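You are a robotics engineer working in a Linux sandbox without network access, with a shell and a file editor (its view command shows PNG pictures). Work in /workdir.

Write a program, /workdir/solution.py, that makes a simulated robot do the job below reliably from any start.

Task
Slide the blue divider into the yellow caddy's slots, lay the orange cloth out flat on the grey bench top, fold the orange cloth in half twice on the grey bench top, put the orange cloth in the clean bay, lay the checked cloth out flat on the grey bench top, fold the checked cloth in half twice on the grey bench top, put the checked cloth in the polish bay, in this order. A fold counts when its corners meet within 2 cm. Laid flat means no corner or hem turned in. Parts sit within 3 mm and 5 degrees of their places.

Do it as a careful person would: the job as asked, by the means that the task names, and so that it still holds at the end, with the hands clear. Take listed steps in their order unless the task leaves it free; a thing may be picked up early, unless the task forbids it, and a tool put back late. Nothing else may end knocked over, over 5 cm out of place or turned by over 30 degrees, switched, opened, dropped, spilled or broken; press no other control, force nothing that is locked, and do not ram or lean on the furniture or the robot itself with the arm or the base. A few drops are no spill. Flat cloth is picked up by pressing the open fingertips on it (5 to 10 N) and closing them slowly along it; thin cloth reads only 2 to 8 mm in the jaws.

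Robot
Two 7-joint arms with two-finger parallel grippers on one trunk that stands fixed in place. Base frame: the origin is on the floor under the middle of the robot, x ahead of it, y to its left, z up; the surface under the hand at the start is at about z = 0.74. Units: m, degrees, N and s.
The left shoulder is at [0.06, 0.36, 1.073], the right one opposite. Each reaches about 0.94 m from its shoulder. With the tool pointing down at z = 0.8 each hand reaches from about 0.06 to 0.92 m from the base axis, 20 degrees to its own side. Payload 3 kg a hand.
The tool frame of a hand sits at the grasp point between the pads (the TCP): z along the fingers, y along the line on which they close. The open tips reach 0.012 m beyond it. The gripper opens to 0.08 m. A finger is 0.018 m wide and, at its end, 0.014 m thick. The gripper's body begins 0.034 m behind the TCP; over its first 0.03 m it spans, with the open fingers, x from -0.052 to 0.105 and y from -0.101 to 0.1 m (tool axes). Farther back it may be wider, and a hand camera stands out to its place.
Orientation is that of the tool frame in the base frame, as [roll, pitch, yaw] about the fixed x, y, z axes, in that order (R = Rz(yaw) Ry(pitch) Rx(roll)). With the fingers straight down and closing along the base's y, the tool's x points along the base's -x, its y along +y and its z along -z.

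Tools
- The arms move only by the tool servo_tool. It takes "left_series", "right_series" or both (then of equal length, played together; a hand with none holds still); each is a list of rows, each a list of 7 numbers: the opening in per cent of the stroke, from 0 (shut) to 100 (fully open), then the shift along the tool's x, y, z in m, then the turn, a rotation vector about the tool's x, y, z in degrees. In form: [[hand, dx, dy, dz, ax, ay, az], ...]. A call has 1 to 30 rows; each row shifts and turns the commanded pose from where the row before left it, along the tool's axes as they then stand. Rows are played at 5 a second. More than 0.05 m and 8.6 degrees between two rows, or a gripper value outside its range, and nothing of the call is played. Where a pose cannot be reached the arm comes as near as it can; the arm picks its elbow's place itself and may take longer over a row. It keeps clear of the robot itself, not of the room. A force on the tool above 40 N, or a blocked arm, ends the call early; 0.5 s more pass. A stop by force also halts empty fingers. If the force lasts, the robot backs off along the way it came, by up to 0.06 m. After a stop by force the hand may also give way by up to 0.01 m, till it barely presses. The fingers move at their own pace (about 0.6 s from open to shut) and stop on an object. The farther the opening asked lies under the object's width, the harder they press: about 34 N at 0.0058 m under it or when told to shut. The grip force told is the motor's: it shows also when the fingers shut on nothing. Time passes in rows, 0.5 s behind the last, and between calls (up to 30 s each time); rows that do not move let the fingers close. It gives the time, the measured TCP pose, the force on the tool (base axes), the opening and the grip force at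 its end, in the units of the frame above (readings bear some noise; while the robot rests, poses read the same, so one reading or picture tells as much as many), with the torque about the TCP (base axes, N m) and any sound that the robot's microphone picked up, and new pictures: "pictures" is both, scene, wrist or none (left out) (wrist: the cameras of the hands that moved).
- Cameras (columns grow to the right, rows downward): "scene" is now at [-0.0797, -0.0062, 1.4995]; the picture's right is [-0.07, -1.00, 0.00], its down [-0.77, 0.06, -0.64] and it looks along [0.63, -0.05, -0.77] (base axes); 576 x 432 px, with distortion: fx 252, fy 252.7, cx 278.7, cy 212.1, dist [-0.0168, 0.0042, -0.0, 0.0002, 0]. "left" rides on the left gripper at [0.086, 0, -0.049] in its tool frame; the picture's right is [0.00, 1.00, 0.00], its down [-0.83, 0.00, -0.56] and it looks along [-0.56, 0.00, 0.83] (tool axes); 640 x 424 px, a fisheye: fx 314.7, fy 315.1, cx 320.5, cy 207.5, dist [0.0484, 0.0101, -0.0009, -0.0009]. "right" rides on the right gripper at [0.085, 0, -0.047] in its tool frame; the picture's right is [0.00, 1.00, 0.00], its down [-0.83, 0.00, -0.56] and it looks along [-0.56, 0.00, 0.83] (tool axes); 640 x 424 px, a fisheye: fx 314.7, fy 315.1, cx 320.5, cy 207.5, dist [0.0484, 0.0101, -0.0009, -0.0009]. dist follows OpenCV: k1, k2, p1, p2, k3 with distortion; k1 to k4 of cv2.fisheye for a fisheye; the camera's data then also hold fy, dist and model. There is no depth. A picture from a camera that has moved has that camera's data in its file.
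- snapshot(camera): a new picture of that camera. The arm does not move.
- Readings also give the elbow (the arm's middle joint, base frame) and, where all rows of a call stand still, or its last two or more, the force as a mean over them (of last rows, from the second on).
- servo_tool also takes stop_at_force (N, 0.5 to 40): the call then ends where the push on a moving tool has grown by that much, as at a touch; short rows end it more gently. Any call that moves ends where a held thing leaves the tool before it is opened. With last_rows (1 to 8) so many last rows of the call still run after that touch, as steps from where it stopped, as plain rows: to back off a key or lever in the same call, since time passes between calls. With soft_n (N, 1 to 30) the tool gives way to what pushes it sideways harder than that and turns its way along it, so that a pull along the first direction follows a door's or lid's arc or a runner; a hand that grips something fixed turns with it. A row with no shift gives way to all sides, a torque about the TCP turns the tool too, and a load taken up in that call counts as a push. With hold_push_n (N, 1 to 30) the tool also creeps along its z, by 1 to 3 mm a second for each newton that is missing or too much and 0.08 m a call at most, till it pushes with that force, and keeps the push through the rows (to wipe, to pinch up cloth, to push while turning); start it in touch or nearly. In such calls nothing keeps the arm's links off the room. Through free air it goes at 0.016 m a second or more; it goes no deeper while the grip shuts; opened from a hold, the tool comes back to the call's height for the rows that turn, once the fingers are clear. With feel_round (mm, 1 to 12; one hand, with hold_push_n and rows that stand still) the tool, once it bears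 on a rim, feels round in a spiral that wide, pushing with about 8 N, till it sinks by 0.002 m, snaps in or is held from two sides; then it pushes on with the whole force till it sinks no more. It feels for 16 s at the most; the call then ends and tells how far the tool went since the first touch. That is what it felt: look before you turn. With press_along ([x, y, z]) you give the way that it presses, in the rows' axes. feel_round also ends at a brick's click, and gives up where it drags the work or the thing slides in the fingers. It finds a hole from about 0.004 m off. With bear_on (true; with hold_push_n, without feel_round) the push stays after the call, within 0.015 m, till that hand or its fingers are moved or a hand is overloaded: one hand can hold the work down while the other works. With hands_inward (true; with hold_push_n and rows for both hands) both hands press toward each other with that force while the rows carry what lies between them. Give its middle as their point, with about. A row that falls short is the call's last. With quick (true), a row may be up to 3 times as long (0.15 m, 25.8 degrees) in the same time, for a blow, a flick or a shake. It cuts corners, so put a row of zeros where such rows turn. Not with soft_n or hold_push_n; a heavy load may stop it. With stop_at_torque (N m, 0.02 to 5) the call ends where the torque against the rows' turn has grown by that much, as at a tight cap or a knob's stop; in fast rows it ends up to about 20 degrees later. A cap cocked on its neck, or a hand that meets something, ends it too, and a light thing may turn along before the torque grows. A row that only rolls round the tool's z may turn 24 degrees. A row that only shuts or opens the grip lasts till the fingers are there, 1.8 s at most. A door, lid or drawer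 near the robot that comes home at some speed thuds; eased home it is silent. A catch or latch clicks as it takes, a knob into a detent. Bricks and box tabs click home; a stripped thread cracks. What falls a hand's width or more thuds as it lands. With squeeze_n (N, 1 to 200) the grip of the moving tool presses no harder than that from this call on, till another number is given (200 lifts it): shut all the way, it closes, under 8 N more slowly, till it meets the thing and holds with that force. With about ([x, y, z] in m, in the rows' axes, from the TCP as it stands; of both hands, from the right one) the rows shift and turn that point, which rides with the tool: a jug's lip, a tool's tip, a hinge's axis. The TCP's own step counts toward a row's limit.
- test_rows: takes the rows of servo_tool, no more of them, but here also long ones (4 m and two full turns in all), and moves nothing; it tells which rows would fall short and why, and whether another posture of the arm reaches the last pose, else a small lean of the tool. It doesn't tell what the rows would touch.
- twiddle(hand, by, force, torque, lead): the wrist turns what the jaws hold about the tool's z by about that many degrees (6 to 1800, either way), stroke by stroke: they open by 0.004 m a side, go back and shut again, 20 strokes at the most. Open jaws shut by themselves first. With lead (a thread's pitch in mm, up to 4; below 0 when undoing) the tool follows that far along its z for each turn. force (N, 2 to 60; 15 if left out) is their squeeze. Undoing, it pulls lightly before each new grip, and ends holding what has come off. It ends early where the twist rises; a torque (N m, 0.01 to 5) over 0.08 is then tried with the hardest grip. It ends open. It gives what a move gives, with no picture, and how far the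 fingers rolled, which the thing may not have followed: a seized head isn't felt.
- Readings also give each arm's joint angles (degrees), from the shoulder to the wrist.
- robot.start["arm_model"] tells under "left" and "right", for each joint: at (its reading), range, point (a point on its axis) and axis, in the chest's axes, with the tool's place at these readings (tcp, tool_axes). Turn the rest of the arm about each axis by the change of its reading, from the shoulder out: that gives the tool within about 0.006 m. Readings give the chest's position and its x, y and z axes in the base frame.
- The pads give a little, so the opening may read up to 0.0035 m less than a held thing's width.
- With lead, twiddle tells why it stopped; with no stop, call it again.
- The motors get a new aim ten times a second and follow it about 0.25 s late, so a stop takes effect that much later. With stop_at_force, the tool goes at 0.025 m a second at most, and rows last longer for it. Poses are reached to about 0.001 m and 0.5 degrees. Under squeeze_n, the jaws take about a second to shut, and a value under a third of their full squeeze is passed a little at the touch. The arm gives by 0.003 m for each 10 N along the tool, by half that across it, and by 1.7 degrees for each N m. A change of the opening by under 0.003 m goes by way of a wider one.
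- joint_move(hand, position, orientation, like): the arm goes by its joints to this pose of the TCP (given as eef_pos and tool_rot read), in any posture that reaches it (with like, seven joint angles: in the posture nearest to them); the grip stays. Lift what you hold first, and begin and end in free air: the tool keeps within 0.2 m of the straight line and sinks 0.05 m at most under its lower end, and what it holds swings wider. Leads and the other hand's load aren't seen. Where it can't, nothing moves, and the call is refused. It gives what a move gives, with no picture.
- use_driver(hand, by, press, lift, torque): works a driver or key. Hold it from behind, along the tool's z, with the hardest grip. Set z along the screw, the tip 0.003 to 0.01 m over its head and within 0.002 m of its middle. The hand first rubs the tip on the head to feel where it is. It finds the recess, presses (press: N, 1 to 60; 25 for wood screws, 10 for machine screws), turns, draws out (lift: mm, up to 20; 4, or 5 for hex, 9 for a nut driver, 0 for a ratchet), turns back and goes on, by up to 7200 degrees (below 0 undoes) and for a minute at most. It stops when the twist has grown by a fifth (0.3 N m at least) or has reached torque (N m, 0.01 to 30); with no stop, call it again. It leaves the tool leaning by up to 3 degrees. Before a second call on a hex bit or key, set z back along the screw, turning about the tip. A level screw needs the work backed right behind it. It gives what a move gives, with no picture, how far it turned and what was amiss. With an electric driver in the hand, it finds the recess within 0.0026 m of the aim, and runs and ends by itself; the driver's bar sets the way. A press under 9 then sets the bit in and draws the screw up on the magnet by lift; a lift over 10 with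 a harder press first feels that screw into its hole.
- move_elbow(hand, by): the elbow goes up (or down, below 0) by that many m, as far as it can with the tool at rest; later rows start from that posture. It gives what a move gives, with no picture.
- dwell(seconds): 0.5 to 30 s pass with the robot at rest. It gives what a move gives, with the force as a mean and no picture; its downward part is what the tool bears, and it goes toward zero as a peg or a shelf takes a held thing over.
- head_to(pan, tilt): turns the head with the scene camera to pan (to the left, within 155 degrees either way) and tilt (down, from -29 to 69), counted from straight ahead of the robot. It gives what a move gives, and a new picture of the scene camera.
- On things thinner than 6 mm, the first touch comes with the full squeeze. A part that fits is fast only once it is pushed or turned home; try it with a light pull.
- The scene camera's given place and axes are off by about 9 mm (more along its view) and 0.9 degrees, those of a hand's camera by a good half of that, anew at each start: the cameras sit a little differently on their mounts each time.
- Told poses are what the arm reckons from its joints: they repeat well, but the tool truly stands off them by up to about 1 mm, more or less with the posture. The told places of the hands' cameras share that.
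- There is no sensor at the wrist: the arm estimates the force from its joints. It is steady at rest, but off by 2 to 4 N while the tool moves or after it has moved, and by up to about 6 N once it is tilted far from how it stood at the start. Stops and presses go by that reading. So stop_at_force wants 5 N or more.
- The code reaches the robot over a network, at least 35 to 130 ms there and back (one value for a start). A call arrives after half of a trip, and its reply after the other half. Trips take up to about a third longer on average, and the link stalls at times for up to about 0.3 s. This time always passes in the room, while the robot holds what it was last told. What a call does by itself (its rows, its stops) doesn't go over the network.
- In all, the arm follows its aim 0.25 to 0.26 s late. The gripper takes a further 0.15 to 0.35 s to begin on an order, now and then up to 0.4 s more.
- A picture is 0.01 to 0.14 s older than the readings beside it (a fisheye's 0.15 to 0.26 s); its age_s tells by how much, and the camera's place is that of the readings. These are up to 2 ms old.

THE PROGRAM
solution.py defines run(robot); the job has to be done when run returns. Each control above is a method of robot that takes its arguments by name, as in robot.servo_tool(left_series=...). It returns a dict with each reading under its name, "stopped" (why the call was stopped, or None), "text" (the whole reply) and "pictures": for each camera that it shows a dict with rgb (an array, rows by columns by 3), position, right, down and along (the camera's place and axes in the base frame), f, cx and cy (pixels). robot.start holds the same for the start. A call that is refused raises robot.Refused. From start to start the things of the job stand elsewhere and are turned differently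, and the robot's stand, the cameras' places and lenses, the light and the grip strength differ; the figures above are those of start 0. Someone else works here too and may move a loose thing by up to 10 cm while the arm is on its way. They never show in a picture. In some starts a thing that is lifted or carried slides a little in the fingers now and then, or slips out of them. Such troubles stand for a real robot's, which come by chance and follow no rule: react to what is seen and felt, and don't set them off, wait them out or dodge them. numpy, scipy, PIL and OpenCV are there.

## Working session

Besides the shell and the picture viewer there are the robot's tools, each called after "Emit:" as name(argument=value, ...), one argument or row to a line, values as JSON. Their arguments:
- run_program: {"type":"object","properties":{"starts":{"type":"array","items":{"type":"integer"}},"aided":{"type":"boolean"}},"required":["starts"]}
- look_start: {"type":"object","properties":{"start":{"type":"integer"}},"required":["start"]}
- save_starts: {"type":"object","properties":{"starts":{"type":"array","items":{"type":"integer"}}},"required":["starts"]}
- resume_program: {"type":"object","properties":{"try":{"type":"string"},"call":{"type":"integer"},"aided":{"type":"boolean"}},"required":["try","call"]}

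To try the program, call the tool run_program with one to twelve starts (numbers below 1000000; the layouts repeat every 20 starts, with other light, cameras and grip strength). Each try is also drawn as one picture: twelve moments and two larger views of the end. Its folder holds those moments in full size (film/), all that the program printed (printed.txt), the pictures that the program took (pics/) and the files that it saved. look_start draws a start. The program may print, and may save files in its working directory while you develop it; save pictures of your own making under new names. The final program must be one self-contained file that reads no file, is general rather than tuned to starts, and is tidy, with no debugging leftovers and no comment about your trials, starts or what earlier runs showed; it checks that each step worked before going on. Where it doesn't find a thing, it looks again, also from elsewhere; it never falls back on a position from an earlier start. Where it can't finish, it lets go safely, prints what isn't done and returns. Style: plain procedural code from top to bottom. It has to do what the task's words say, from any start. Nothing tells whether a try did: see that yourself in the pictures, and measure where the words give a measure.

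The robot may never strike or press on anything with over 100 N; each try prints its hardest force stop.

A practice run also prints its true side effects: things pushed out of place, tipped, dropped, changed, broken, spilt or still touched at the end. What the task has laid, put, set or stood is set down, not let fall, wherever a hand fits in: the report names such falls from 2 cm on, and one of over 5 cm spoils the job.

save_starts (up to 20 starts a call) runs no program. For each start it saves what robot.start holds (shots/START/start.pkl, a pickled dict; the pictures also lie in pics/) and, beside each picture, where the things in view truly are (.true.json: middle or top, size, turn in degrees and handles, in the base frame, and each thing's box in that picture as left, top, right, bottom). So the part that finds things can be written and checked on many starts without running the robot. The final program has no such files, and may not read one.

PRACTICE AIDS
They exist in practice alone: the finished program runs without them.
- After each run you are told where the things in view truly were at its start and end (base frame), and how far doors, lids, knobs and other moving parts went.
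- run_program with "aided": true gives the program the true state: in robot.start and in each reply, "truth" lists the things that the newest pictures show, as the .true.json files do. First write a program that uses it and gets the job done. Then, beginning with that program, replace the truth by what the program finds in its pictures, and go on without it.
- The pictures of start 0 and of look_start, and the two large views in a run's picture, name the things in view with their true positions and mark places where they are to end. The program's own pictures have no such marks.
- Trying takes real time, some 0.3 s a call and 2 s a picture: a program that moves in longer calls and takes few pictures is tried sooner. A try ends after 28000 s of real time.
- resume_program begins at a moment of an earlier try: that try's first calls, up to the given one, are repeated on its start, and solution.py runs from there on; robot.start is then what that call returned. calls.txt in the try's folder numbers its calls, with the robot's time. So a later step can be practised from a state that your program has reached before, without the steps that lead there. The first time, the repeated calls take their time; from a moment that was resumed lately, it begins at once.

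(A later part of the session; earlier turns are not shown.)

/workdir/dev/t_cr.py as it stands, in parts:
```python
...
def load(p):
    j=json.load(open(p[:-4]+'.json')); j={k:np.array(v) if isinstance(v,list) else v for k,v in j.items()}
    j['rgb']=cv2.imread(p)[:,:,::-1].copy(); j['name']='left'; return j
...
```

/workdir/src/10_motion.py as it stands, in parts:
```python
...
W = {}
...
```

View /workdir/view/m.png

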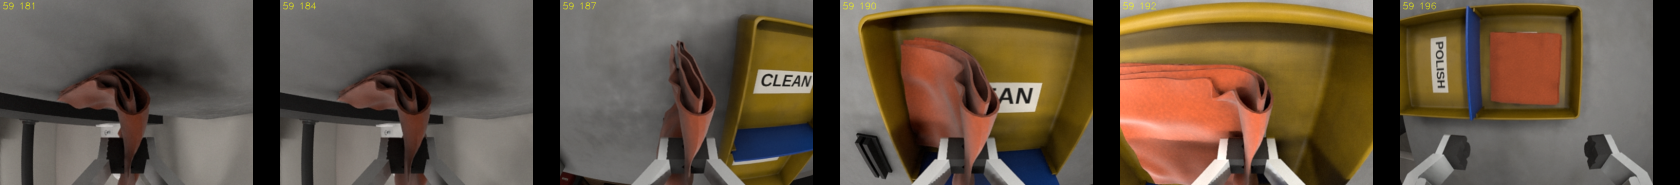

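```bash
cd /workdir
cp -r src dev/src_059; cat dev/t_stow.py; cat src/20_vision.py | sed -n 1,140p; grep -l "STOWED" runs/045_*/log.txt | xargs grep -H STOWED | cut -c1-150
```

```text
# crops of the stowed cloth: python3 t_stow.py RUN
import sys,re,glob,json,os,numpy as np,cv2
sys.path.insert(0,'/workdir/dev')
G={}; src=open('/workdir/src/10_motion.py').read()+open('/workdir/src/20_vision.py').read(); exec(src,G)
ims=[]
for f in sorted(glob.glob('/workdir/runs/%s_start*/log.txt'%sys.argv[1])):
    d=os.path.dirname(f); L=open(f).read().split('\n'); st=re.search(r'start(\d+)',f).group(1)
    m=[l for l in L if l.startswith('survey')]
    mount=np.array(re.findall(r'\[([^\]]*)\]',m[0])[-2].split(),float) if m else np.zeros(6)
    G['W']['mount']={'left':mount}
    for i,l in enumerate(L):
        if l.startswith('in bay'):
            pos=np.array(json.loads(re.search(r'L (\[.*?\])',l).group(1))); n=int(re.search(r'#(\d+)',l).group(1))
            k=[j for j in range(i,min(i+6,len(L))) if L[j].strip().startswith('stowed')]
            if not k: continue
            c=np.array(json.loads(re.search(r'(\[\[.*?\]\])',L[k[0]]).group(1)))/1000
            best=None
            for j in sorted(glob.glob(d+'/pics/*_left.json')):
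                p=json.load(open(j))
                if abs(p['position'][2]-1.05)<0.004 and int(os.path.basename(j)[:3])>=n and abs(p['position'][0]-pos[0])<0.06: best=(j,p); break
            if not best: continue
            j,p=best; p={k_:np.array(v) if isinstance(v,list) else v for k_,v in p.items()}; p['name']='left'; p['rgb']=cv2.imread(j[:-5]+'.png')
            x,y=p['position'][:2]; v,_=G['top_view'](p,(x-0.11,x+0.11),(y-0.11,y+0.11),0.75,0.00055)
            v=np.clip(v*(150/np.percentile(v,70)),0,255).astype(np.uint8)
            for q,t in zip(c,'0123'): cv2.circle(v,(int((q[1]-y+0.11)/0.00055),int((q[0]-x+0.11)/0.00055)),3,(255,255,0),1)
            v=v[::-1,::-1].copy(); cv2.putText(v,st+' '+L[k[0]+1].split()[-1],(5,18),0,0.6,(255,255,255),2); ims.append(v[:400,:400])
while len(ims)%4: ims.append(ims[0]*0)
cv2.imwrite('/workdir/view/m.png',np.vstack([np.hstack(ims[i:i+4]) for i in range(0,len(ims),4)])); print(len(ims))
# ---------------------------------------------------------------- seeing

def photo(camera):
    return W["robot"].snapshot(camera=camera)["pictures"][camera] | {"name": camera}


def view_from(hand, goal):
    """A picture by this hand from this pose, with both hands open and the other one out of the way."""
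    W["opening"].update(left=STROKE, right=STROKE)
    goals = {other: resting(other) for other in HANDS} | {hand: goal}
    if not travel(goals, rest=2):
        for other in HANDS:
            travel({other: resting(other)})
        travel(goals, rest=2)
    return photo(hand)


def placed(picture, mount=None):
    """The camera's place and axes, corrected for how it sits on its mount (mm, degrees)."""
    mount = W["mount"][picture["name"]] if mount is None else mount
    axes = np.stack([picture["right"], picture["down"], picture["along"]], 1)
    return picture["position"] + axes @ mount[:3] / 1000, axes @ Rotation.from_rotvec(mount[3:], degrees=True).as_matrix()


def bend(picture, angle):
    """How far from the picture's middle, in focal lengths, a ray at this angle to the axis shows."""
    k = picture["dist"]
    if picture["model"] == "fisheye":
        return angle * np.polyval([k[3], k[2], k[1], k[0], 1], angle ** 2)
    slope = np.tan(np.minimum(angle, 1.1))
    return slope * np.polyval([k[4], k[1], k[0], 1], slope ** 2)


def project(picture, points):
    eye, axes = placed(picture)
    d = (points - eye) @ axes
    across = np.linalg.norm(d[..., :2], axis=-1) + 1e-9
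    flat = d[..., :2] * (bend(picture, np.arctan2(across, d[..., 2])) / across)[..., None]
    return flat * [picture["f"], picture["fy"]] + [picture["cx"], picture["cy"]]


def sights(picture, pixels):
    """Unit rays through these pixels, in the camera's axes."""
    flat = (pixels - [picture["cx"], picture["cy"]]) / [picture["f"], picture["fy"]]
    radius = np.linalg.norm(flat, axis=-1) + 1e-9
    angles = np.linspace(0, 1.5, 1500)
    angle = np.interp(radius, bend(picture, angles), angles)
    return np.column_stack([flat * (np.sin(angle) / radius)[:, None], np.cos(angle)])


def on_level(picture, rays, z):
    eye, axes = placed(picture)
    d = rays @ axes.T
    return eye[:2] + d[:, :2] * ((z - eye[2]) / np.minimum(d[:, 2], -1e-3))[:, None]


def balanced(rgb):
    """The colours as floats, scaled so that the prevailing grey is 1 in each of them."""
    some = rgb[::4, ::4].reshape(-1, 3).astype(np.float32)
    total = some.sum(1, keepdims=True)
    grey = some[(np.abs(some / total.clip(1) - 1 / 3).max(1) < 0.12) & (total[:, 0] > 90)]
    return cv2.GaussianBlur(rgb / (np.median(grey, axis=0) if len(grey) else np.float32(100)), (0, 0), 0.7)


def blobs(mask, least):
    """The connected parts of a mask with at least so many pixels, the largest first."""
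    count, labels, stats, _ = cv2.connectedComponentsWithStats(mask.astype(np.uint8))
    areas = stats[:, cv2.CC_STAT_AREA]
    return [labels == i for i in sorted(range(1, count), key=lambda i: -areas[i]) if areas[i] >= least]


def rim_of(mask):
    rims, _ = cv2.findContours(mask.astype(np.uint8), cv2.RETR_EXTERNAL, cv2.CHAIN_APPROX_NONE)
    return max(rims, key=len)[:, 0]


def filled(mask):
    return cv2.fillPoly(np.zeros(mask.shape, np.uint8), [rim_of(mask)], 1) > 0


def grown(mask, by):
    return cv2.dilate(mask.astype(np.uint8), cv2.getStructuringElement(cv2.MORPH_ELLIPSE, (2 * by + 1,) * 2)) > 0


def sample(image, pixels):
    pixels = pixels.astype(np.float32)
    return cv2.remap(np.ascontiguousarray(image, np.float32), pixels[..., 0], pixels[..., 1], cv2.INTER_LINEAR)


def edge_sights(picture, mask, tone, count):
    """Rays along the mask's rim, through the places where the tone changes most steeply."""
    rim = rim_of(mask).astype(float)
    along = np.roll(rim, -3, 0) - np.roll(rim, 3, 0)
    out = along[:, ::-1] * [-1, 1] / np.linalg.norm(along, axis=1, keepdims=True).clip(1e-6)
    inside = np.flatnonzero(((rim > 4) & (rim < np.array(mask.shape[::-1]) - 5)).all(1))
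    pick = inside[::max(1, len(inside) // count)]
    if len(pick) < 10:
        return np.zeros((0, 3))
    offsets = np.arange(-3, 3.01, 0.25)
    across = sample(tone, rim[pick, None] + offsets[:, None] * out[pick, None])
    fall = (np.diff(across, axis=1) * (across[:, -1:] - across[:, :1])).sum(2)
    fall = (fall - 0.4 * fall.max(1, keepdims=True)).clip(0) + 1e-9
    return sights(picture, rim[pick] + (fall @ (offsets[1:] - 0.125) / fall.sum(1))[:, None] * out[pick])


def middle_of(picture, mask, z):
    return on_level(picture, sights(picture, np.column_stack([columns, rows])[::5]), z).mean(0)


def top_view(picture, x_range, y_range, z, cell):
    """The picture laid on a level plane: rows run along x, columns along y. Also where it shows that plane."""
    x, y = np.meshgrid(np.arange(*x_range, cell), np.arange(*y_range, cell), indexing="ij")
    pixels = project(picture, np.stack([x, y, np.full_like(x, z)], -1))
    clear = np.zeros(picture["rgb"].shape[:2], np.float32)
    clear[3:-3, 3:-3] = 1
    if picture["model"] == "fisheye":
        # The hand's own open fingers and palm.
        for side in (-1, 1):
            finger = np.array([[70, 70], [185, 70], [280, 160], [330, 160], [330, 260], [70, 260]]) * [side, 1]
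            cv2.fillPoly(clear, [(finger + [picture["cx"], picture["cy"]]).astype(np.int32)], 0)
        clear[int(picture["cy"]) + 150:] = 0
    return sample(picture["rgb"], pixels), sample(clear, pixels) > 0.99


# ---------------------------------------------------------------- the caddy and the divider in pictures

def caddy_marks(picture):
    """The caddy's outline and its labels, as (picture, part, rays)."""
    tone = balanced(picture["rgb"])
    value = (tone[..., 0] + tone[..., 1]) / 2 - tone[..., 2]
    yellow = (value > 0.45 * (tone.mean(2) + 0.05)) & (tone[..., 1] > 0.6 * tone[..., 0])
    parts = blobs(yellow, 600)
    if not parts:
        return []
    marks = []
    for part in parts[:2]:
        if part.sum() > 0.3 * parts[0].sum():
            whole = filled(part)
            marks.append((picture, "caddy", edge_sights(picture, whole, tone - tone.mean(2, keepdims=True), 160)))
runs/045_start112/log.txt:STOWED [145. 144.] out [77. 80.] area 1.04 PAIRS [ 5.  9. 10. 14. 22. 23.]
runs/045_start112/log.txt:STOWED [150. 142.] out [81. 80.] area 0.99 PAIRS [ 3.  7. 10. 21. 22. 22.]
runs/045_start113/log.txt:STOWED [143. 147.] out [77. 74.] area 1.02 PAIRS [ 4.  8. 11. 18. 20. 24.]
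runs/045_start114/log.txt:STOWED [147. 144.] out [81. 83.] area 1.01 PAIRS [ 6. 10. 13. 18. 19. 20.]
runs/045_start116/log.txt:STOWED [141. 140.] out [75. 78.] area 0.99 PAIRS [ 6.  7.  8. 14. 16. 17.]
runs/045_start117/log.txt:STOWED [143. 144.] out [80. 81.] area 1.02 PAIRS [ 4.  6.  8. 12. 16. 17.]
runs/045_start117/log.txt:STOWED [160. 166.] out [85. 83.] area 1.00 PAIRS [ 5.  6.  7.  7. 10. 10.]
runs/045_start118/log.txt:STOWED [152. 149.] out [75. 85.] area 1.05 PAIRS [ 5.  9. 10. 30. 35. 36.]
runs/045_start119/log.txt:STOWED [142. 141.] out [77. 80.] area 1.02 PAIRS [ 7.  7.  8.  9.  9. 10.]
runs/045_start119/log.txt:STOWED [136. 148.] out [75. 78.] area 0.93 PAIRS [ 7.  8. 11. 20. 20. 21.]
runs/045_start121/log.txt:STOWED [142. 138.] out [77. 73.] area 1.02 PAIRS [ 9. 10. 11. 12. 16. 16.]
runs/045_start121/log.txt:STOWED [149. 134.] out [71. 81.] area 0.91 PAIRS [ 6.  9. 13. 21. 24. 27.]
runs/045_start122/log.txt:STOWED [147. 130.] out [71. 76.] area 0.92 PAIRS [ 7.  9. 10. 15. 19. 25.]
runs/045_start123/log.txt:STOWED [142. 142.] out [76. 80.] area 1.01 PAIRS [ 4.  6.  9. 10. 13. 13.]
```

```bash
cd /workdir; sed -n 140,330p src/20_vision.py; cat src/30_divider.py; cat dev/t_f3.py
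```

```text
            marks.append((picture, "caddy", edge_sights(picture, whole, tone - tone.mean(2, keepdims=True), 160)))
            labels = blobs(whole & ~yellow & (tone[..., 2] > 0.8) & (tone[..., 0] > 0.8), 200)
            for label in labels[:2]:
                if label.sum() > 0.2 * labels[0].sum():
                    marks.append((picture, "label", edge_sights(picture, filled(label), tone, 80)))
    return [mark for mark in marks if len(mark[2])]


def divider_marks(picture, near, within):
    """The outline of the blue thing that shows within so many metres of a point."""
    tone = balanced(picture["rgb"])
    blueness = (tone[..., 2] - tone[..., :2].max(2)) / (tone.mean(2) + 0.1)
    for part in blobs(blueness > 0.17, 150):
        middle = middle_of(picture, part, near[2])
        placed_well = within == np.inf or (np.linalg.norm(middle - near[:2]) < within and middle[0] > W["front"])
        if placed_well and np.percentile(blueness[part], 90) > 0.35:
            rays = edge_sights(picture, filled(part), tone - tone.mean(2, keepdims=True), 400)
            return [(picture, "divider", rays)] if len(rays) else []
    return []


def box(middle, axes, size):
    signs = np.array([[a, b, c] for a in (-1, 1) for b in (-1, 1) for c in (-1, 1)])
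    return middle + (signs * size / 2) @ axes.T


def caddy_shell():
    """Points that span the caddy's outside, about the middle of its foot: its corners and its foot are rounded."""
    return np.array([[*((CADDY[:2] / 2 - 0.009 + (0.009 - inset) * toward(angle)) * [a, b]), z]
                     for z, inset in ((0, 0.004), (0.023, 0), (CADDY[2], 0)) for angle in (0, 45, 90) for a in (-1, 1) for b in (-1, 1)])


def misfit(eye, rays, corners):
    """The angle by which each ray passes outside the convex body with these corners."""
    d = corners - eye
    d /= np.linalg.norm(d, axis=1, keepdims=True)
    ahead = unit(d.mean(0))
    side = np.cross(ahead, [0.6, 0.8, 0.0])
    flat = np.column_stack([d @ side, d @ np.cross(ahead, side)]) / (d @ ahead).clip(0.02)[:, None]
    ring = d[cv2.convexHull(flat.astype(np.float32), returnPoints=False)[:, 0]]
    normals = np.cross(ring, np.roll(ring, -1, 0))
    normals /= (np.linalg.norm(normals, axis=1) + 1e-12)[:, None] * np.where(normals @ ahead > 0, -1, 1)[:, None]
    return (rays @ normals.T).max(1)


def fit(marks, mounts=(0,) * 12, caddy=(0,) * 3, divider=(0,) * 6):
    """Fits the hand cameras' mounts, the caddy and the divider to the marks and gives the median misfit in pixels.

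    The other arguments tell how far each number is likely to be off (mm, degrees); 0 holds it fixed.
    """
    slack = np.array([*mounts, *caddy, *divider], float)
    free, shell = slack > 0, caddy_shell()

    def state(values):
        x = np.zeros(len(slack))
        x[free] = values
        middle, axes = W["divider"]
        return {"mount": W["mount"] | {"left": W["mount"]["left"] + x[:6], "right": W["mount"]["right"] + x[6:12]},
                "caddy": W["caddy"] + x[12:15] / [1000, 1000, 1],
                "divider": (middle + axes @ x[15:18] / 1000, axes @ Rotation.from_rotvec(x[18:], degrees=True).as_matrix())}

    def errors(values):
        s = state(values)
        middle, axes = np.array([*s["caddy"][:2], FLOOR]), spin(s["caddy"][2])
        bodies = {"caddy": [middle + [0, 0, BENCH - FLOOR] + shell @ axes.T],
                  "label": [box(middle + end * BAY * axes[:, 0], axes, LABEL) for end in (-1, 1)],
                  "divider": [box(*s["divider"], DIVIDER)]}
        out = []
        for picture, part, rays in marks:
            eye, turn = placed(picture, s["mount"][picture["name"]])
            out.append(picture["f"] * np.min([misfit(eye, rays @ turn.T, body) for body in bodies[part]], axis=0))
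        return np.concatenate(out)

    def softened(values, scale):
        e = errors(values)
        return np.concatenate([np.sign(e) * scale * np.sqrt(np.log1p((e / scale) ** 2)), 2 * values / slack[free]])

    values = np.zeros(free.sum())
    for scale in (10.0, 2.5, 0.7):
        values = least_squares(softened, values, args=(scale,), max_nfev=15, xtol=1e-4, ftol=1e-4).x
    error = np.median(np.abs(errors(values)))
    W.update(state(values))
    return error


def guess_caddy(marks):
    """Takes the caddy's place roughly from its outline in one picture."""
    points = np.vstack([on_level(picture, rays, BENCH + 0.04) for picture, part, rays in marks if part == "caddy"])
    middle, (a, b), angle = cv2.minAreaRect(points.astype(np.float32))
    W["caddy"] = np.array([*middle, wrap(angle if a > b else angle + 90, 0, 180)])


def find_caddy(picture):
    """Brings the caddy's place up to date, in case it has been moved. False if the picture does not show it well."""
    marks, before = caddy_marks(picture), W["caddy"]
    for afresh in (False, True) if any(part == "caddy" for _, part, _ in marks) else ():
        if afresh:
            guess_caddy(marks)
        if fit(marks, caddy=(50, 50, 20)) < 1.2:
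            if np.abs(W["caddy"] - before)[:2].max() > 0.004: log("CADDY MOVED", np.round(before, 4), np.round(W["caddy"], 4))  #DEV
            return True
    log("NO CADDY")  #DEV
    W["caddy"] = before
    return False


def in_caddy(along, across=0.0):
    """A point given in the caddy's own axes."""
    return W["caddy"][:2] + spin(W["caddy"][2])[:2, :2] @ [along, across]


def by_caddy(points):
    """Points of the base frame in the caddy's own axes."""
    return (points - W["caddy"][:2]) @ spin(W["caddy"][2])[:2, :2]


def word_shape(ink):
    """The inked part of an image at a standard size, fit for correlating."""
    x, y, w, h = cv2.boundingRect((ink > 0.5 * ink.max()).astype(np.uint8))
    shape = cv2.GaussianBlur(cv2.resize(ink[y:y + max(h, 1), x:x + max(w, 1)], (100, 20), interpolation=cv2.INTER_AREA), (0, 0), 1.5)
    return unit(shape - shape.mean() + 1e-9)


def read_labels(pictures):
    """Which end of the caddy each bay is at, from the words on their labels."""
    words = {bay: word_shape(cv2.putText(np.zeros((100, 400), np.uint8), bay.upper(), (20, 75), cv2.FONT_HERSHEY_SIMPLEX, 2.5, 255, 8).astype(np.float32))
             for bay in ("clean", "polish")}
    vote = 0.0
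    for picture in pictures:
        for end in (-1, 1):
            a, b = np.meshgrid(np.linspace(0.017, -0.017, 68), np.linspace(0.056, -0.056, 224), indexing="ij")
            spots = W["caddy"][:2] + np.stack([a + end * BAY, b], -1) @ spin(W["caddy"][2])[:2, :2].T
            grey = sample(picture["rgb"].mean(2), project(picture, np.dstack([spots, np.full_like(a, FLOOR)])))
            seen = word_shape((np.percentile(grey, 75) - grey).clip(0))
            like = {bay: max((word * seen).sum(), (word * seen[::-1, ::-1]).sum()) for bay, word in words.items()}
            vote += end * (like["clean"] - like["polish"])
    log("labels", round(vote, 2))  #DEV
    W["bay"] = {"clean": np.copysign(BAY, vote), "polish": -np.copysign(BAY, vote)}


def find_bench_edges(picture):
    """The bench's front edge and its right edge, behind which a wall stands."""
    x, y = W["caddy"][:2]
    cell = 0.002
    view, clear = top_view(picture, (x - 0.36, x + 0.25), (y - 1.0, y - 0.13), BENCH, cell)
    shade = np.log(cv2.GaussianBlur(view, (0, 0), 1.0) + 5)
    step = np.where(clear[6:] & clear[:-6], (shade[6:] - shade[:-6]).mean(2), 0)
    front = np.argmax(np.percentile(step[:170, -200:], 30, axis=1)) + 3
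    step = np.where(clear[:, 6:] & clear[:, :-6], np.linalg.norm(shade[:, 6:] - shade[:, :-6], axis=2), 0)
    side = np.argmax(np.percentile(step[front + 5:front + 200, :-130], 30, axis=0)) + 3
    W["front"], W["wall"] = x - 0.36 + front * cell, y - 1.0 + side * cell


def survey():
    """Finds the caddy and the bench's edges, and learns from them how the hand cameras sit."""
    marks = caddy_marks(W["robot"].start["pictures"]["scene"] | {"name": "scene"})
    for pan, tilt in ((15, 50), (45, 45), (-30, 45)):
        if not marks:
            W["now"] = W["robot"].head_to(pan=pan, tilt=tilt)
            marks = caddy_marks(photo("scene"))
    if not marks:
        return False
    guess_caddy(marks)
    fit(marks, caddy=(50, 50, 20))
    x, y = W["caddy"][:2]
    tour = [(lens_at(x, y + 0.08, 1.22, 0), lens_at(x - 0.05, y - 0.40, 1.27, 0)),
            (lens_at(x - 0.13, y + 0.10, 1.08, -60, -10), lens_at(x - 0.05, y - 0.36, 1.12, 60, -5)),
            (lens_at(x + 0.08, y + 0.02, 1.03, -90), lens_at(x + 0.05, y - 0.42, 1.00, 100, 10)),
            (lens_at(x - 0.01, y + 0.01, 1.13, -170), None)]
    pictures = []
    for left, right in tour:
        travel({"left": left, "right": resting("right") if right is None else right}, rest=2)
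        pictures += [photo(hand) for hand in (HANDS if right is not None else ["left"])]
    marks = [mark for picture in pictures for mark in caddy_marks(picture)]
    if not marks:
        return False
    error = fit(marks, mounts=(6, 6, 6, 0.6, 0.6, 0.6) * 2, caddy=(50, 50, 20))
    find_bench_edges(pictures[1])
    read_labels(pictures[::2])
    log("survey", round(error, 2), np.round(W["caddy"], 4), "true", truth("yellow wiper caddy")["centre"], "front %.3f wall %.3f" % (W["front"], W["wall"]), W["bay"], np.round(W["mount"]["left"], 1), np.round(W["mount"]["right"], 1))  #DEV
    return error < 1.5


# ---------------------------------------------------------------- the divider
# W["divider"] is its middle and its axes (along, across, up), W["held"] the same in the left tool's axes.
# It is held off its middle, so that the camera looks straight down its near end onto the caddy's rim.

def divider_heading():
    return bearing(W["divider"][1][:, 0])


def find_divider():
    """Looks for the divider from above with the left hand. True if it is found standing upright."""
    upright = BENCH + 0.006 + DIVIDER[2] / 2
    for offset in ((0, 0.06), (0, 0.30), (0.12, 0.15), (0, -0.15)):
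        x, y = W["caddy"][:2] + offset
        picture = view_from("left", lens_at(x, y, 1.18, 0))
        find_caddy(picture)
        marks = divider_marks(picture, np.array([x, y, upright]), 0.45)
        if marks:
            middle, (a, b), angle = cv2.minAreaRect(on_level(picture, marks[0][2], upright).astype(np.float32))
            W["divider"] = (np.array([*middle, upright]), spin(wrap(angle if a > b else angle + 90, -20, 180)))
            error = fit(marks, divider=(30, 30, 0, 1, 0, 20))
            log("divider found", round(error, 2), np.round(W["divider"][0], 4), round(divider_heading(), 1), truth("blue divider"))  #DEV
            if error < 1.0:
                return True
    return False


def near_end(picture):
    """The ray to the lower corner of the held divider's near end, and the angle at which it shows."""
    marks = divider_marks(picture, W["divider"][0], np.inf)
    if not marks:
        return None, np.inf
    rays = marks[0][2]
    angle = np.degrees(np.arctan2(-rays[:, 1], rays[:, 2]))
    return rays[angle > angle.max() - 0.3].mean(0), angle.max()


def take_divider():
    """Grips the upright divider by its top edge and notes how it sits in the fingers."""
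    for _ in range(4):
        middle, heading = W["divider"][0], divider_heading()
        marks = divider_marks(view_from("left", np.array([*(middle[:2] - OFF_MIDDLE * toward(heading)), middle[2] + 0.07, heading, 0, 0])), middle, 0.15)
        if not marks or fit(marks, divider=(30, 30, 0, 1, 0, 20)) > 2:
            return False
        log("divider near", np.round(W["divider"][0], 4), round(divider_heading(), 1), truth("blue divider"))  #DEV
        if np.linalg.norm(W["divider"][0] - middle) < 0.012:
            break
    middle, heading = W["divider"][0], divider_heading()
    W["rest"] = np.array([*(middle[:2] - OFF_MIDDLE * toward(heading)), middle[2] + 0.008, heading, 0, 0])
    W["opening"]["left"] = 0.04
    if move({"left": raised(W["rest"], 0.04)}) and move({"left": W["rest"]}, step=0.005, stop_at_force=10):
        grip(["left"], 0.0, squeeze_n=200)
        picture, hand = photo("left"), pose("left")
        lower, W["angle"] = near_end(picture)
        if lower is not None and 0.001 < width("left") < 0.008:
            corner = on_level(picture, lower[None], middle[2] - DIVIDER[2] / 2)[0]
            middle = np.array([*(corner + DIVIDER[0] / 2 * toward(hand[3])), middle[2]])
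            W["held"] = (tool_axes(hand).T @ (middle - hand[:3]), tool_axes(hand).T @ spin(hand[3]))
            log("gripped", np.round(W["held"][0], 4), np.round(W["angle"], 1), np.round(middle, 4), truth("blue divider"))  #DEV
            if abs(W["held"][0][0] + OFF_MIDDLE) < 0.012:
                return True
    let_go(["left"], 0.04)
    return False


def sits_as_gripped(picture, within=1.2):
    """Whether the divider is still in the fingers, its corner within so many degrees of where it showed at first."""
    change = abs(near_end(picture)[1] - W["angle"])
    log("held", np.round(change, 1), np.round(W["caddy"], 4), truth("blue divider"))  #DEV
    return width("left") > 0.001 and change < within


def holding(xy, height, heading=None):
    """The hand's pose that has the divider level over this place, its lower edge this high over the caddy's rim."""
    axes = spin(W["caddy"][2] - 90 if heading is None else heading) @ W["held"][1].T
    heading, pitch, roll = Rotation.from_matrix(axes * [-1, 1, -1]).as_euler("ZYX", degrees=True)
    middle = np.array([*xy, BENCH + CADDY[2] + height + DIVIDER[2] / 2])
    return np.array([*(middle - axes @ W["held"][0]), heading, -pitch, roll])


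def insert_divider():
    """Carries the divider over the caddy, eases it into the slots with a small circling, pushes it home and lets go."""
    seat = FLOOR - BENCH - CADDY[2]
    for way, step in ((raised(W["rest"], 0.09), 0.015), (holding(in_caddy(0), 0.045), 0.03)):
        if not (move({"left": way}, step=step, rest=1) and sits_as_gripped(photo("left"))):
            return False
    for nudge in ((0, 0), (0, 0), (2, 0), (-2, 0)):
        for height in (0.015, 0.006, 0.004):
            picture = photo("left")
            if not (find_caddy(picture) and sits_as_gripped(picture)):
                return False
            goal = in_caddy(*np.divide(nudge, 1000))
            move({"left": holding(goal, height)}, step=0.012, rest=1)
        say("aimed", ["left"])  #DEV
        circling = [holding(goal + 0.0016 * toward(45 * i), -0.002 - 0.00017 * i) for i in range(17)]
        move({"left": [holding(goal, -0.002), *circling, holding(goal, -0.005)]}, step=0.002)
        say("circled", ["left"])  #DEV
        if move({"left": holding(goal, -0.016)}, step=0.003, stop_at_force=8) and sits_as_gripped(photo("left"), 2.6):
            move({"left": holding(goal, seat - 0.004)}, step=0.004, stop_at_force=10)
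            say("pushed", ["left"])  #DEV
            if pose("left")[2] < holding(goal, seat + 0.008)[2]:
                let_go(["left"], 0.04)
                return True
        say("blocked", ["left"])  #DEV
        move({"left": raised(pose("left"), holding(goal, 0.02)[2] - pose("left")[2])}, step=0.015, rest=1)
    return False


def put_back():
    """Stands the divider back on its rest, if the hand still has it, and lets go."""
    if width("left") > 0.001:
        if np.linalg.norm((pose("left") - W["rest"])[:2]) > 0.005:
            over = raised(W["rest"], 0.15)
            move({"left": [raised(pose("left"), over[2] - pose("left")[2]), over, raised(over, -0.05)]}, step=0.025, rest=1)
        move({"left": W["rest"]}, step=0.004, stop_at_force=8)
        say("put back", ["left"])  #DEV
        grip(["left"], 0.009)
        aside = np.array([*(0.0015 * toward(W["rest"][3] + 90)), 0, 0, 0, 0])
        move({"left": [pose("left") + side * aside for side in (1, 1, -1, -1, 0)]})
    let_go(["left"], 0.04)


def divider_seated():
    """Looks whether the divider stands in its slots, all the way down."""
    picture = view_from("left", lens_at(*in_caddy(-0.13, 0.02), 1.05, 0, -12))
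    find_caddy(picture)
    seat = np.array([*W["caddy"][:2], FLOOR + DIVIDER[2] / 2])
    marks = divider_marks(picture, seat, 0.06)
    if not marks:
        return False
    W["divider"] = (seat, spin(W["caddy"][2] - 90))
    error = fit(marks, divider=(2, 1, 10, 1, 10, 1))
    tilt = np.degrees(np.arccos(min(1.0, W["divider"][1][2, 2])))
    log("seated", round(error, 2), np.round(W["divider"][0] - seat, 4), round(tilt, 1), truth("blue divider"))  #DEV
    return error < 1.5 and np.linalg.norm(W["divider"][0] - seat) < 0.004 and tilt < 4


def fit_divider():
    for _ in range(7):
        if find_divider() and take_divider() and not insert_divider():
            put_back()
        if divider_seated():
            return True
    return False


# corner offsets through fold 2 and the stow, in the cloth's own axes: u = crease2 -> near hem, v = crease1 -> hem side; layers sorted
import sys,re,glob,json,numpy as np
def C(l): return np.array(json.loads(re.search(r'(\[\[.*?\]\])',l).group(1)),float)
for f in sorted(glob.glob('/workdir/runs/%s_start*/log.txt'%sys.argv[1])):
    L=open(f).read().split('\n'); st=re.search(r'start(\d+)',f).group(1); last=None; order=None
    for i,l in enumerate(L):
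        if l.strip().startswith('seen'): last=C(l)
        if l.startswith('FOLDED') and 'PAIRS [' in l:
            p=[float(x) for x in re.search(r'PAIRS \[(.*)\]',l).group(1).split()]
            if p[5]>200:
                c=last; far=np.argsort(-c[:,0])[:2]; near=np.argsort(-c[:,0])[2:]
                top=lambda ix:ix[np.argsort(-c[ix,2])]
                far,near=top(far),top(near); order=[near[0],near[1],far[1],far[0]]
                a=np.radians(35); U=np.array([np.cos(a),np.sin(a)]); V=np.array([-np.sin(a),np.cos(a)])
                strip='strip(top-bot) near u%+3.0f v%+3.0f far u%+3.0f v%+3.0f'%(-(c[near[0]]-c[near[1]])[:2]@U,(c[near[0]]-c[near[1]])[:2]@V,(c[far[0]]-c[far[1]])[:2]@U,(c[far[0]]-c[far[1]])[:2]@V)
            else:
                c=last[order]; d=c-np.median(c,0)
                print(st,strip,'| fold',' '.join('(%+3.0f,%+3.0f,%2.0f)'%(-x[0],x[1],z-740) for x,z in zip(d,c[:,2])),'max %2.0f'%p[5],l.split()[1],re.search(r'quad \[(.*?)\]',l).group(1).replace('.',''))
        for tag in ('edge','stowed'):
            if l.strip().startswith(tag+' ') and order is not None:
                c=C(l)[order]; d=c-np.median(c,0)
                if tag=='edge': uv=np.column_stack([-d[:,0],d[:,1]])
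                else: s=1 if 'ora' in l else -1; uv=np.column_stack([s*d[:,1],s*d[:,0]])
                extra=re.search(r' w([\d.]+)',L[i-1]).group(1) if tag=='edge' else L[i+1][:45]
                print(' '*47,'%-6s'%tag,' '.join('(%+3.0f,%+3.0f,%2.0f)'%(*x,z-740) for x,z in zip(uv,c[:,2])),'max %2.0f'%max(np.linalg.norm(a-b) for a in c for b in c),extra)
```

```bash
cd /workdir; cat > dev/t_ap.py <<'E'
# apex bluntness of folded squares and the stowed masks
import sys,glob,pickle,json,os,re,numpy as np,cv2
G={}; exec(''.join(l for f in sorted(glob.glob('/workdir/src/[0-8]*.py')) for l in open(f) if '#DEV' not in l),G); W=G['W']
for f in sorted(glob.glob('/workdir/runs/%s_start*/top*.pkl'%sys.argv[1])):
    p=pickle.load(open(f,'rb')); o=p['outline']
    if o is None or not 0.2<G['area_of'](o)/0.274**2<0.32: continue
    c,b,s=G['measure'](o,np.full(2,0.137))
    if b>0.014 or s>0.011: continue
    d=G['unit'](c[3]-c[1]); print(f[18:35],p['name'],'apex %.1f'%(1000*((o-c[1])@d).min()),np.round(c[1],3),'head %.0f'%(G['bearing'](d)-90),'r %.3f'%np.linalg.norm(c[1]+0.03*d-[0.06,-0.36]))
ims=[]
for st in (112,117,119,121):
    d='/workdir/runs/045_start%d'%st; p=pickle.load(open(sorted(glob.glob(d+'/top*.pkl'))[-1],'rb')); W.update(p['W'])
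    js=[j for j in sorted(glob.glob(d+'/pics/*_left.json')) if abs(json.load(open(j))['position'][2]-1.05)<0.004 and abs(json.load(open(j))['position'][0]-W['caddy'][0]+0.095)<0.01]
    q=json.load(open(js[-1])); q={k:np.array(v) if isinstance(v,list) else v for k,v in q.items()}; q['name']='left'; q['rgb']=cv2.imread(js[-1][:-5]+'.png')[:,:,::-1].copy()
    o,_=G['cloth_in'](q,'checked',0.011); x,y=q['position'][:2]; v,_=G['top_view'](q,(x-0.11,x+0.11),(y-0.11,y+0.11),0.751,0.00055)
    v=np.clip(v*(150/np.percentile(v,70)),0,255).astype(np.uint8)[:,:,::-1].copy()
    if o is not None:
        for a in o: cv2.circle(v,(int((a[1]-y+0.11)/0.00055),int((a[0]-x+0.11)/0.00055)),1,(255,0,255),-1)
    ims.append(v[::-1,::-1][:400,:400])
cv2.imwrite('/workdir/view/m.png',np.hstack(ims))
E
python3 dev/t_ap.py 045
```

```text
start112/top13.pk orange apex 0.8 [ 0.484 -0.166] head 40 r 0.459
start112/top27.pk checked apex 0.4 [ 0.485 -0.164] head 41 r 0.461
start112/top28.pk checked apex 2.0 [ 0.48  -0.159] head 48 r 0.455
start113/top13.pk orange apex 2.1 [ 0.537 -0.118] head 43 r 0.527
start113/top14.pk orange apex 3.1 [ 0.537 -0.119] head 43 r 0.526
start113/top27.pk orange apex 2.3 [ 0.539 -0.115] head 42 r 0.532
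start114/top14.pk orange apex 3.8 [ 0.638 -0.169] head 84 r 0.581
start114/top15.pk orange apex 2.8 [ 0.639 -0.169] head 84 r 0.582
start114/top26.pk orange apex 1.1 [ 0.468 -0.114] head 39 r 0.473
start116/top19.pk orange apex 2.5 [ 0.483 -0.169] head 41 r 0.457
start117/top12.pk orange apex -0.5 [ 0.482 -0.166] head 39 r 0.458
start117/top19.pk checked apex 2.6 [ 0.484 -0.171] head 37 r 0.458
start118/top22.pk orange apex 2.4 [ 0.488 -0.115] head 43 r 0.488
start118/top23.pk orange apex 0.2 [ 0.476 -0.108] head 49 r 0.478
start118/top25.pk orange apex 6.2 [0.682 0.175] head 40 r 0.821
start119/top14.pk orange apex 0.6 [ 0.533 -0.116] head 39 r 0.527
start119/top24.pk checked apex 2.6 [ 0.539 -0.116] head 42 r 0.531
start121/top13.pk orange apex -1.3 [ 0.535 -0.114] head 40 r 0.529
start121/top25.pk checked apex 1.6 [ 0.536 -0.117] head 39 r 0.529
start121/top26.pk checked apex 3.2 [ 0.525 -0.115] head 41 r 0.519
start122/top16.pk orange apex 1.2 [ 0.537 -0.115] head 41 r 0.529
start123/top10.pk orange apex 2.0 [ 0.536 -0.118] head 40 r 0.528
```

View /workdir/view/m.png

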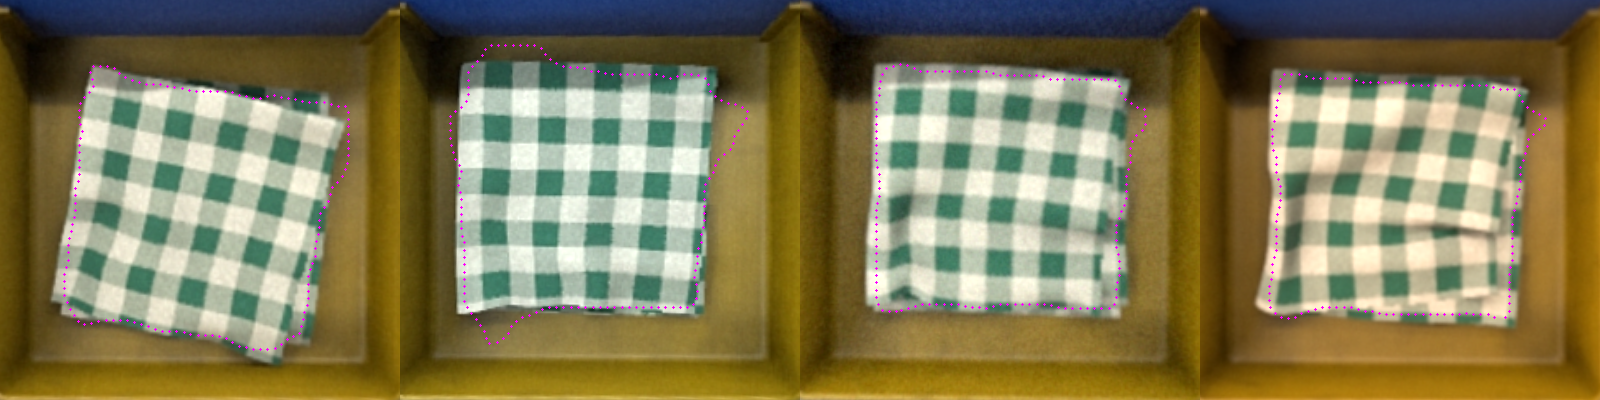

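```bash
cd /workdir; cat > dev/t_col.py <<'E'
import sys,glob,pickle,json,os,re,numpy as np,cv2
G={}; exec(''.join(l for f in sorted(glob.glob('/workdir/src/[0-8]*.py')) for l in open(f) if '#DEV' not in l),G); W=G['W']
def tones(q,z):
    cell,x0,y0=0.002,W['front']-0.06,W['wall']+0.004
    view,clear=G['top_view'](q,(x0,x0+0.74),(y0,W['caddy'][1]+0.35),z,cell)
    tone=cv2.GaussianBlur(G['balanced'](view),(0,0),0.6); t=tone/(tone.mean(2,keepdims=True)+0.03)
    x,y=np.meshgrid(np.arange(x0,x0+0.74,cell),np.arange(y0,W['caddy'][1]+0.35,cell),indexing='ij'); return t,x,y
for st in (112,117,119,121):
    d='/workdir/runs/045_start%d'%st; p=pickle.load(open(sorted(glob.glob(d+'/top*.pkl'))[-1],'rb')); W.update(p['W'])
    js=[j for j in sorted(glob.glob(d+'/pics/*_left.json')) if abs(json.load(open(j))['position'][2]-1.05)<0.004 and abs(json.load(open(j))['position'][0]-W['caddy'][0]+0.095)<0.01]
    q=json.load(open(js[-1])); q={k:np.array(v) if isinstance(v,list) else v for k,v in q.items()}; q['name']='left'; q['rgb']=cv2.imread(js[-1][:-5]+'.png')[:,:,::-1].copy()
    t,x,y=tones(q,0.751); r=np.maximum(abs(x-W['caddy'][0]+0.095),abs(y-W['caddy'][1])); rb=t[...,0]-t[...,2]
    print(st,'cloth',np.round(np.percentile(rb[r<0.055],[50,90,99,100]),2),'floor',np.round(np.percentile(rb[(r>0.082)&(r<0.09)],[1,5,20,50]),2))
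out=[]
for f in sorted(glob.glob('/workdir/runs/0[34]5_start*/top*.pkl')):
    p=pickle.load(open(f,'rb')); o=p['outline']
    if o is None or p['name']!='checked': continue
    W.update(p['W']); t,x,y=tones(p['W']['picture'],0.743); m=np.zeros(x.shape,np.uint8); cv2.fillPoly(m,[np.round((o-[x[0,0],y[0,0]])/0.002)[:,::-1].astype(np.int32)],1)
    out.append((round(float(np.percentile((t[...,0]-t[...,2])[m>0],99.7)),2),f[14:32]))
print(sorted(out)[::-1][:12],len(out))
E
python3 dev/t_col.py
```

```text
112 cloth [0.04 0.08 0.09 0.1 ] floor [0.11 0.52 0.66 0.76]
117 cloth [0.02 0.07 0.08 0.09] floor [0.24 0.49 0.62 0.74]
119 cloth [0.04 0.08 0.1  0.11] floor [0.36 0.45 0.7  0.8 ]
121 cloth [0.05 0.09 0.11 0.12] floor [0.44 0.56 0.71 0.81]
[(0.63, '045_start121/top29'), (0.63, '045_start121/top28'), (0.63, '045_start121/top27'), (0.62, '045_start117/top23'), (0.62, '045_start117/top21'), (0.62, '045_start112/top29'), (0.61, '045_start117/top26'), (0.61, '045_start117/top25'), (0.61, '045_start117/top24'), (0.61, '045_start117/top22'), (0.61, '045_start117/top20'), (0.31, '045_start112/top21')] 180
```

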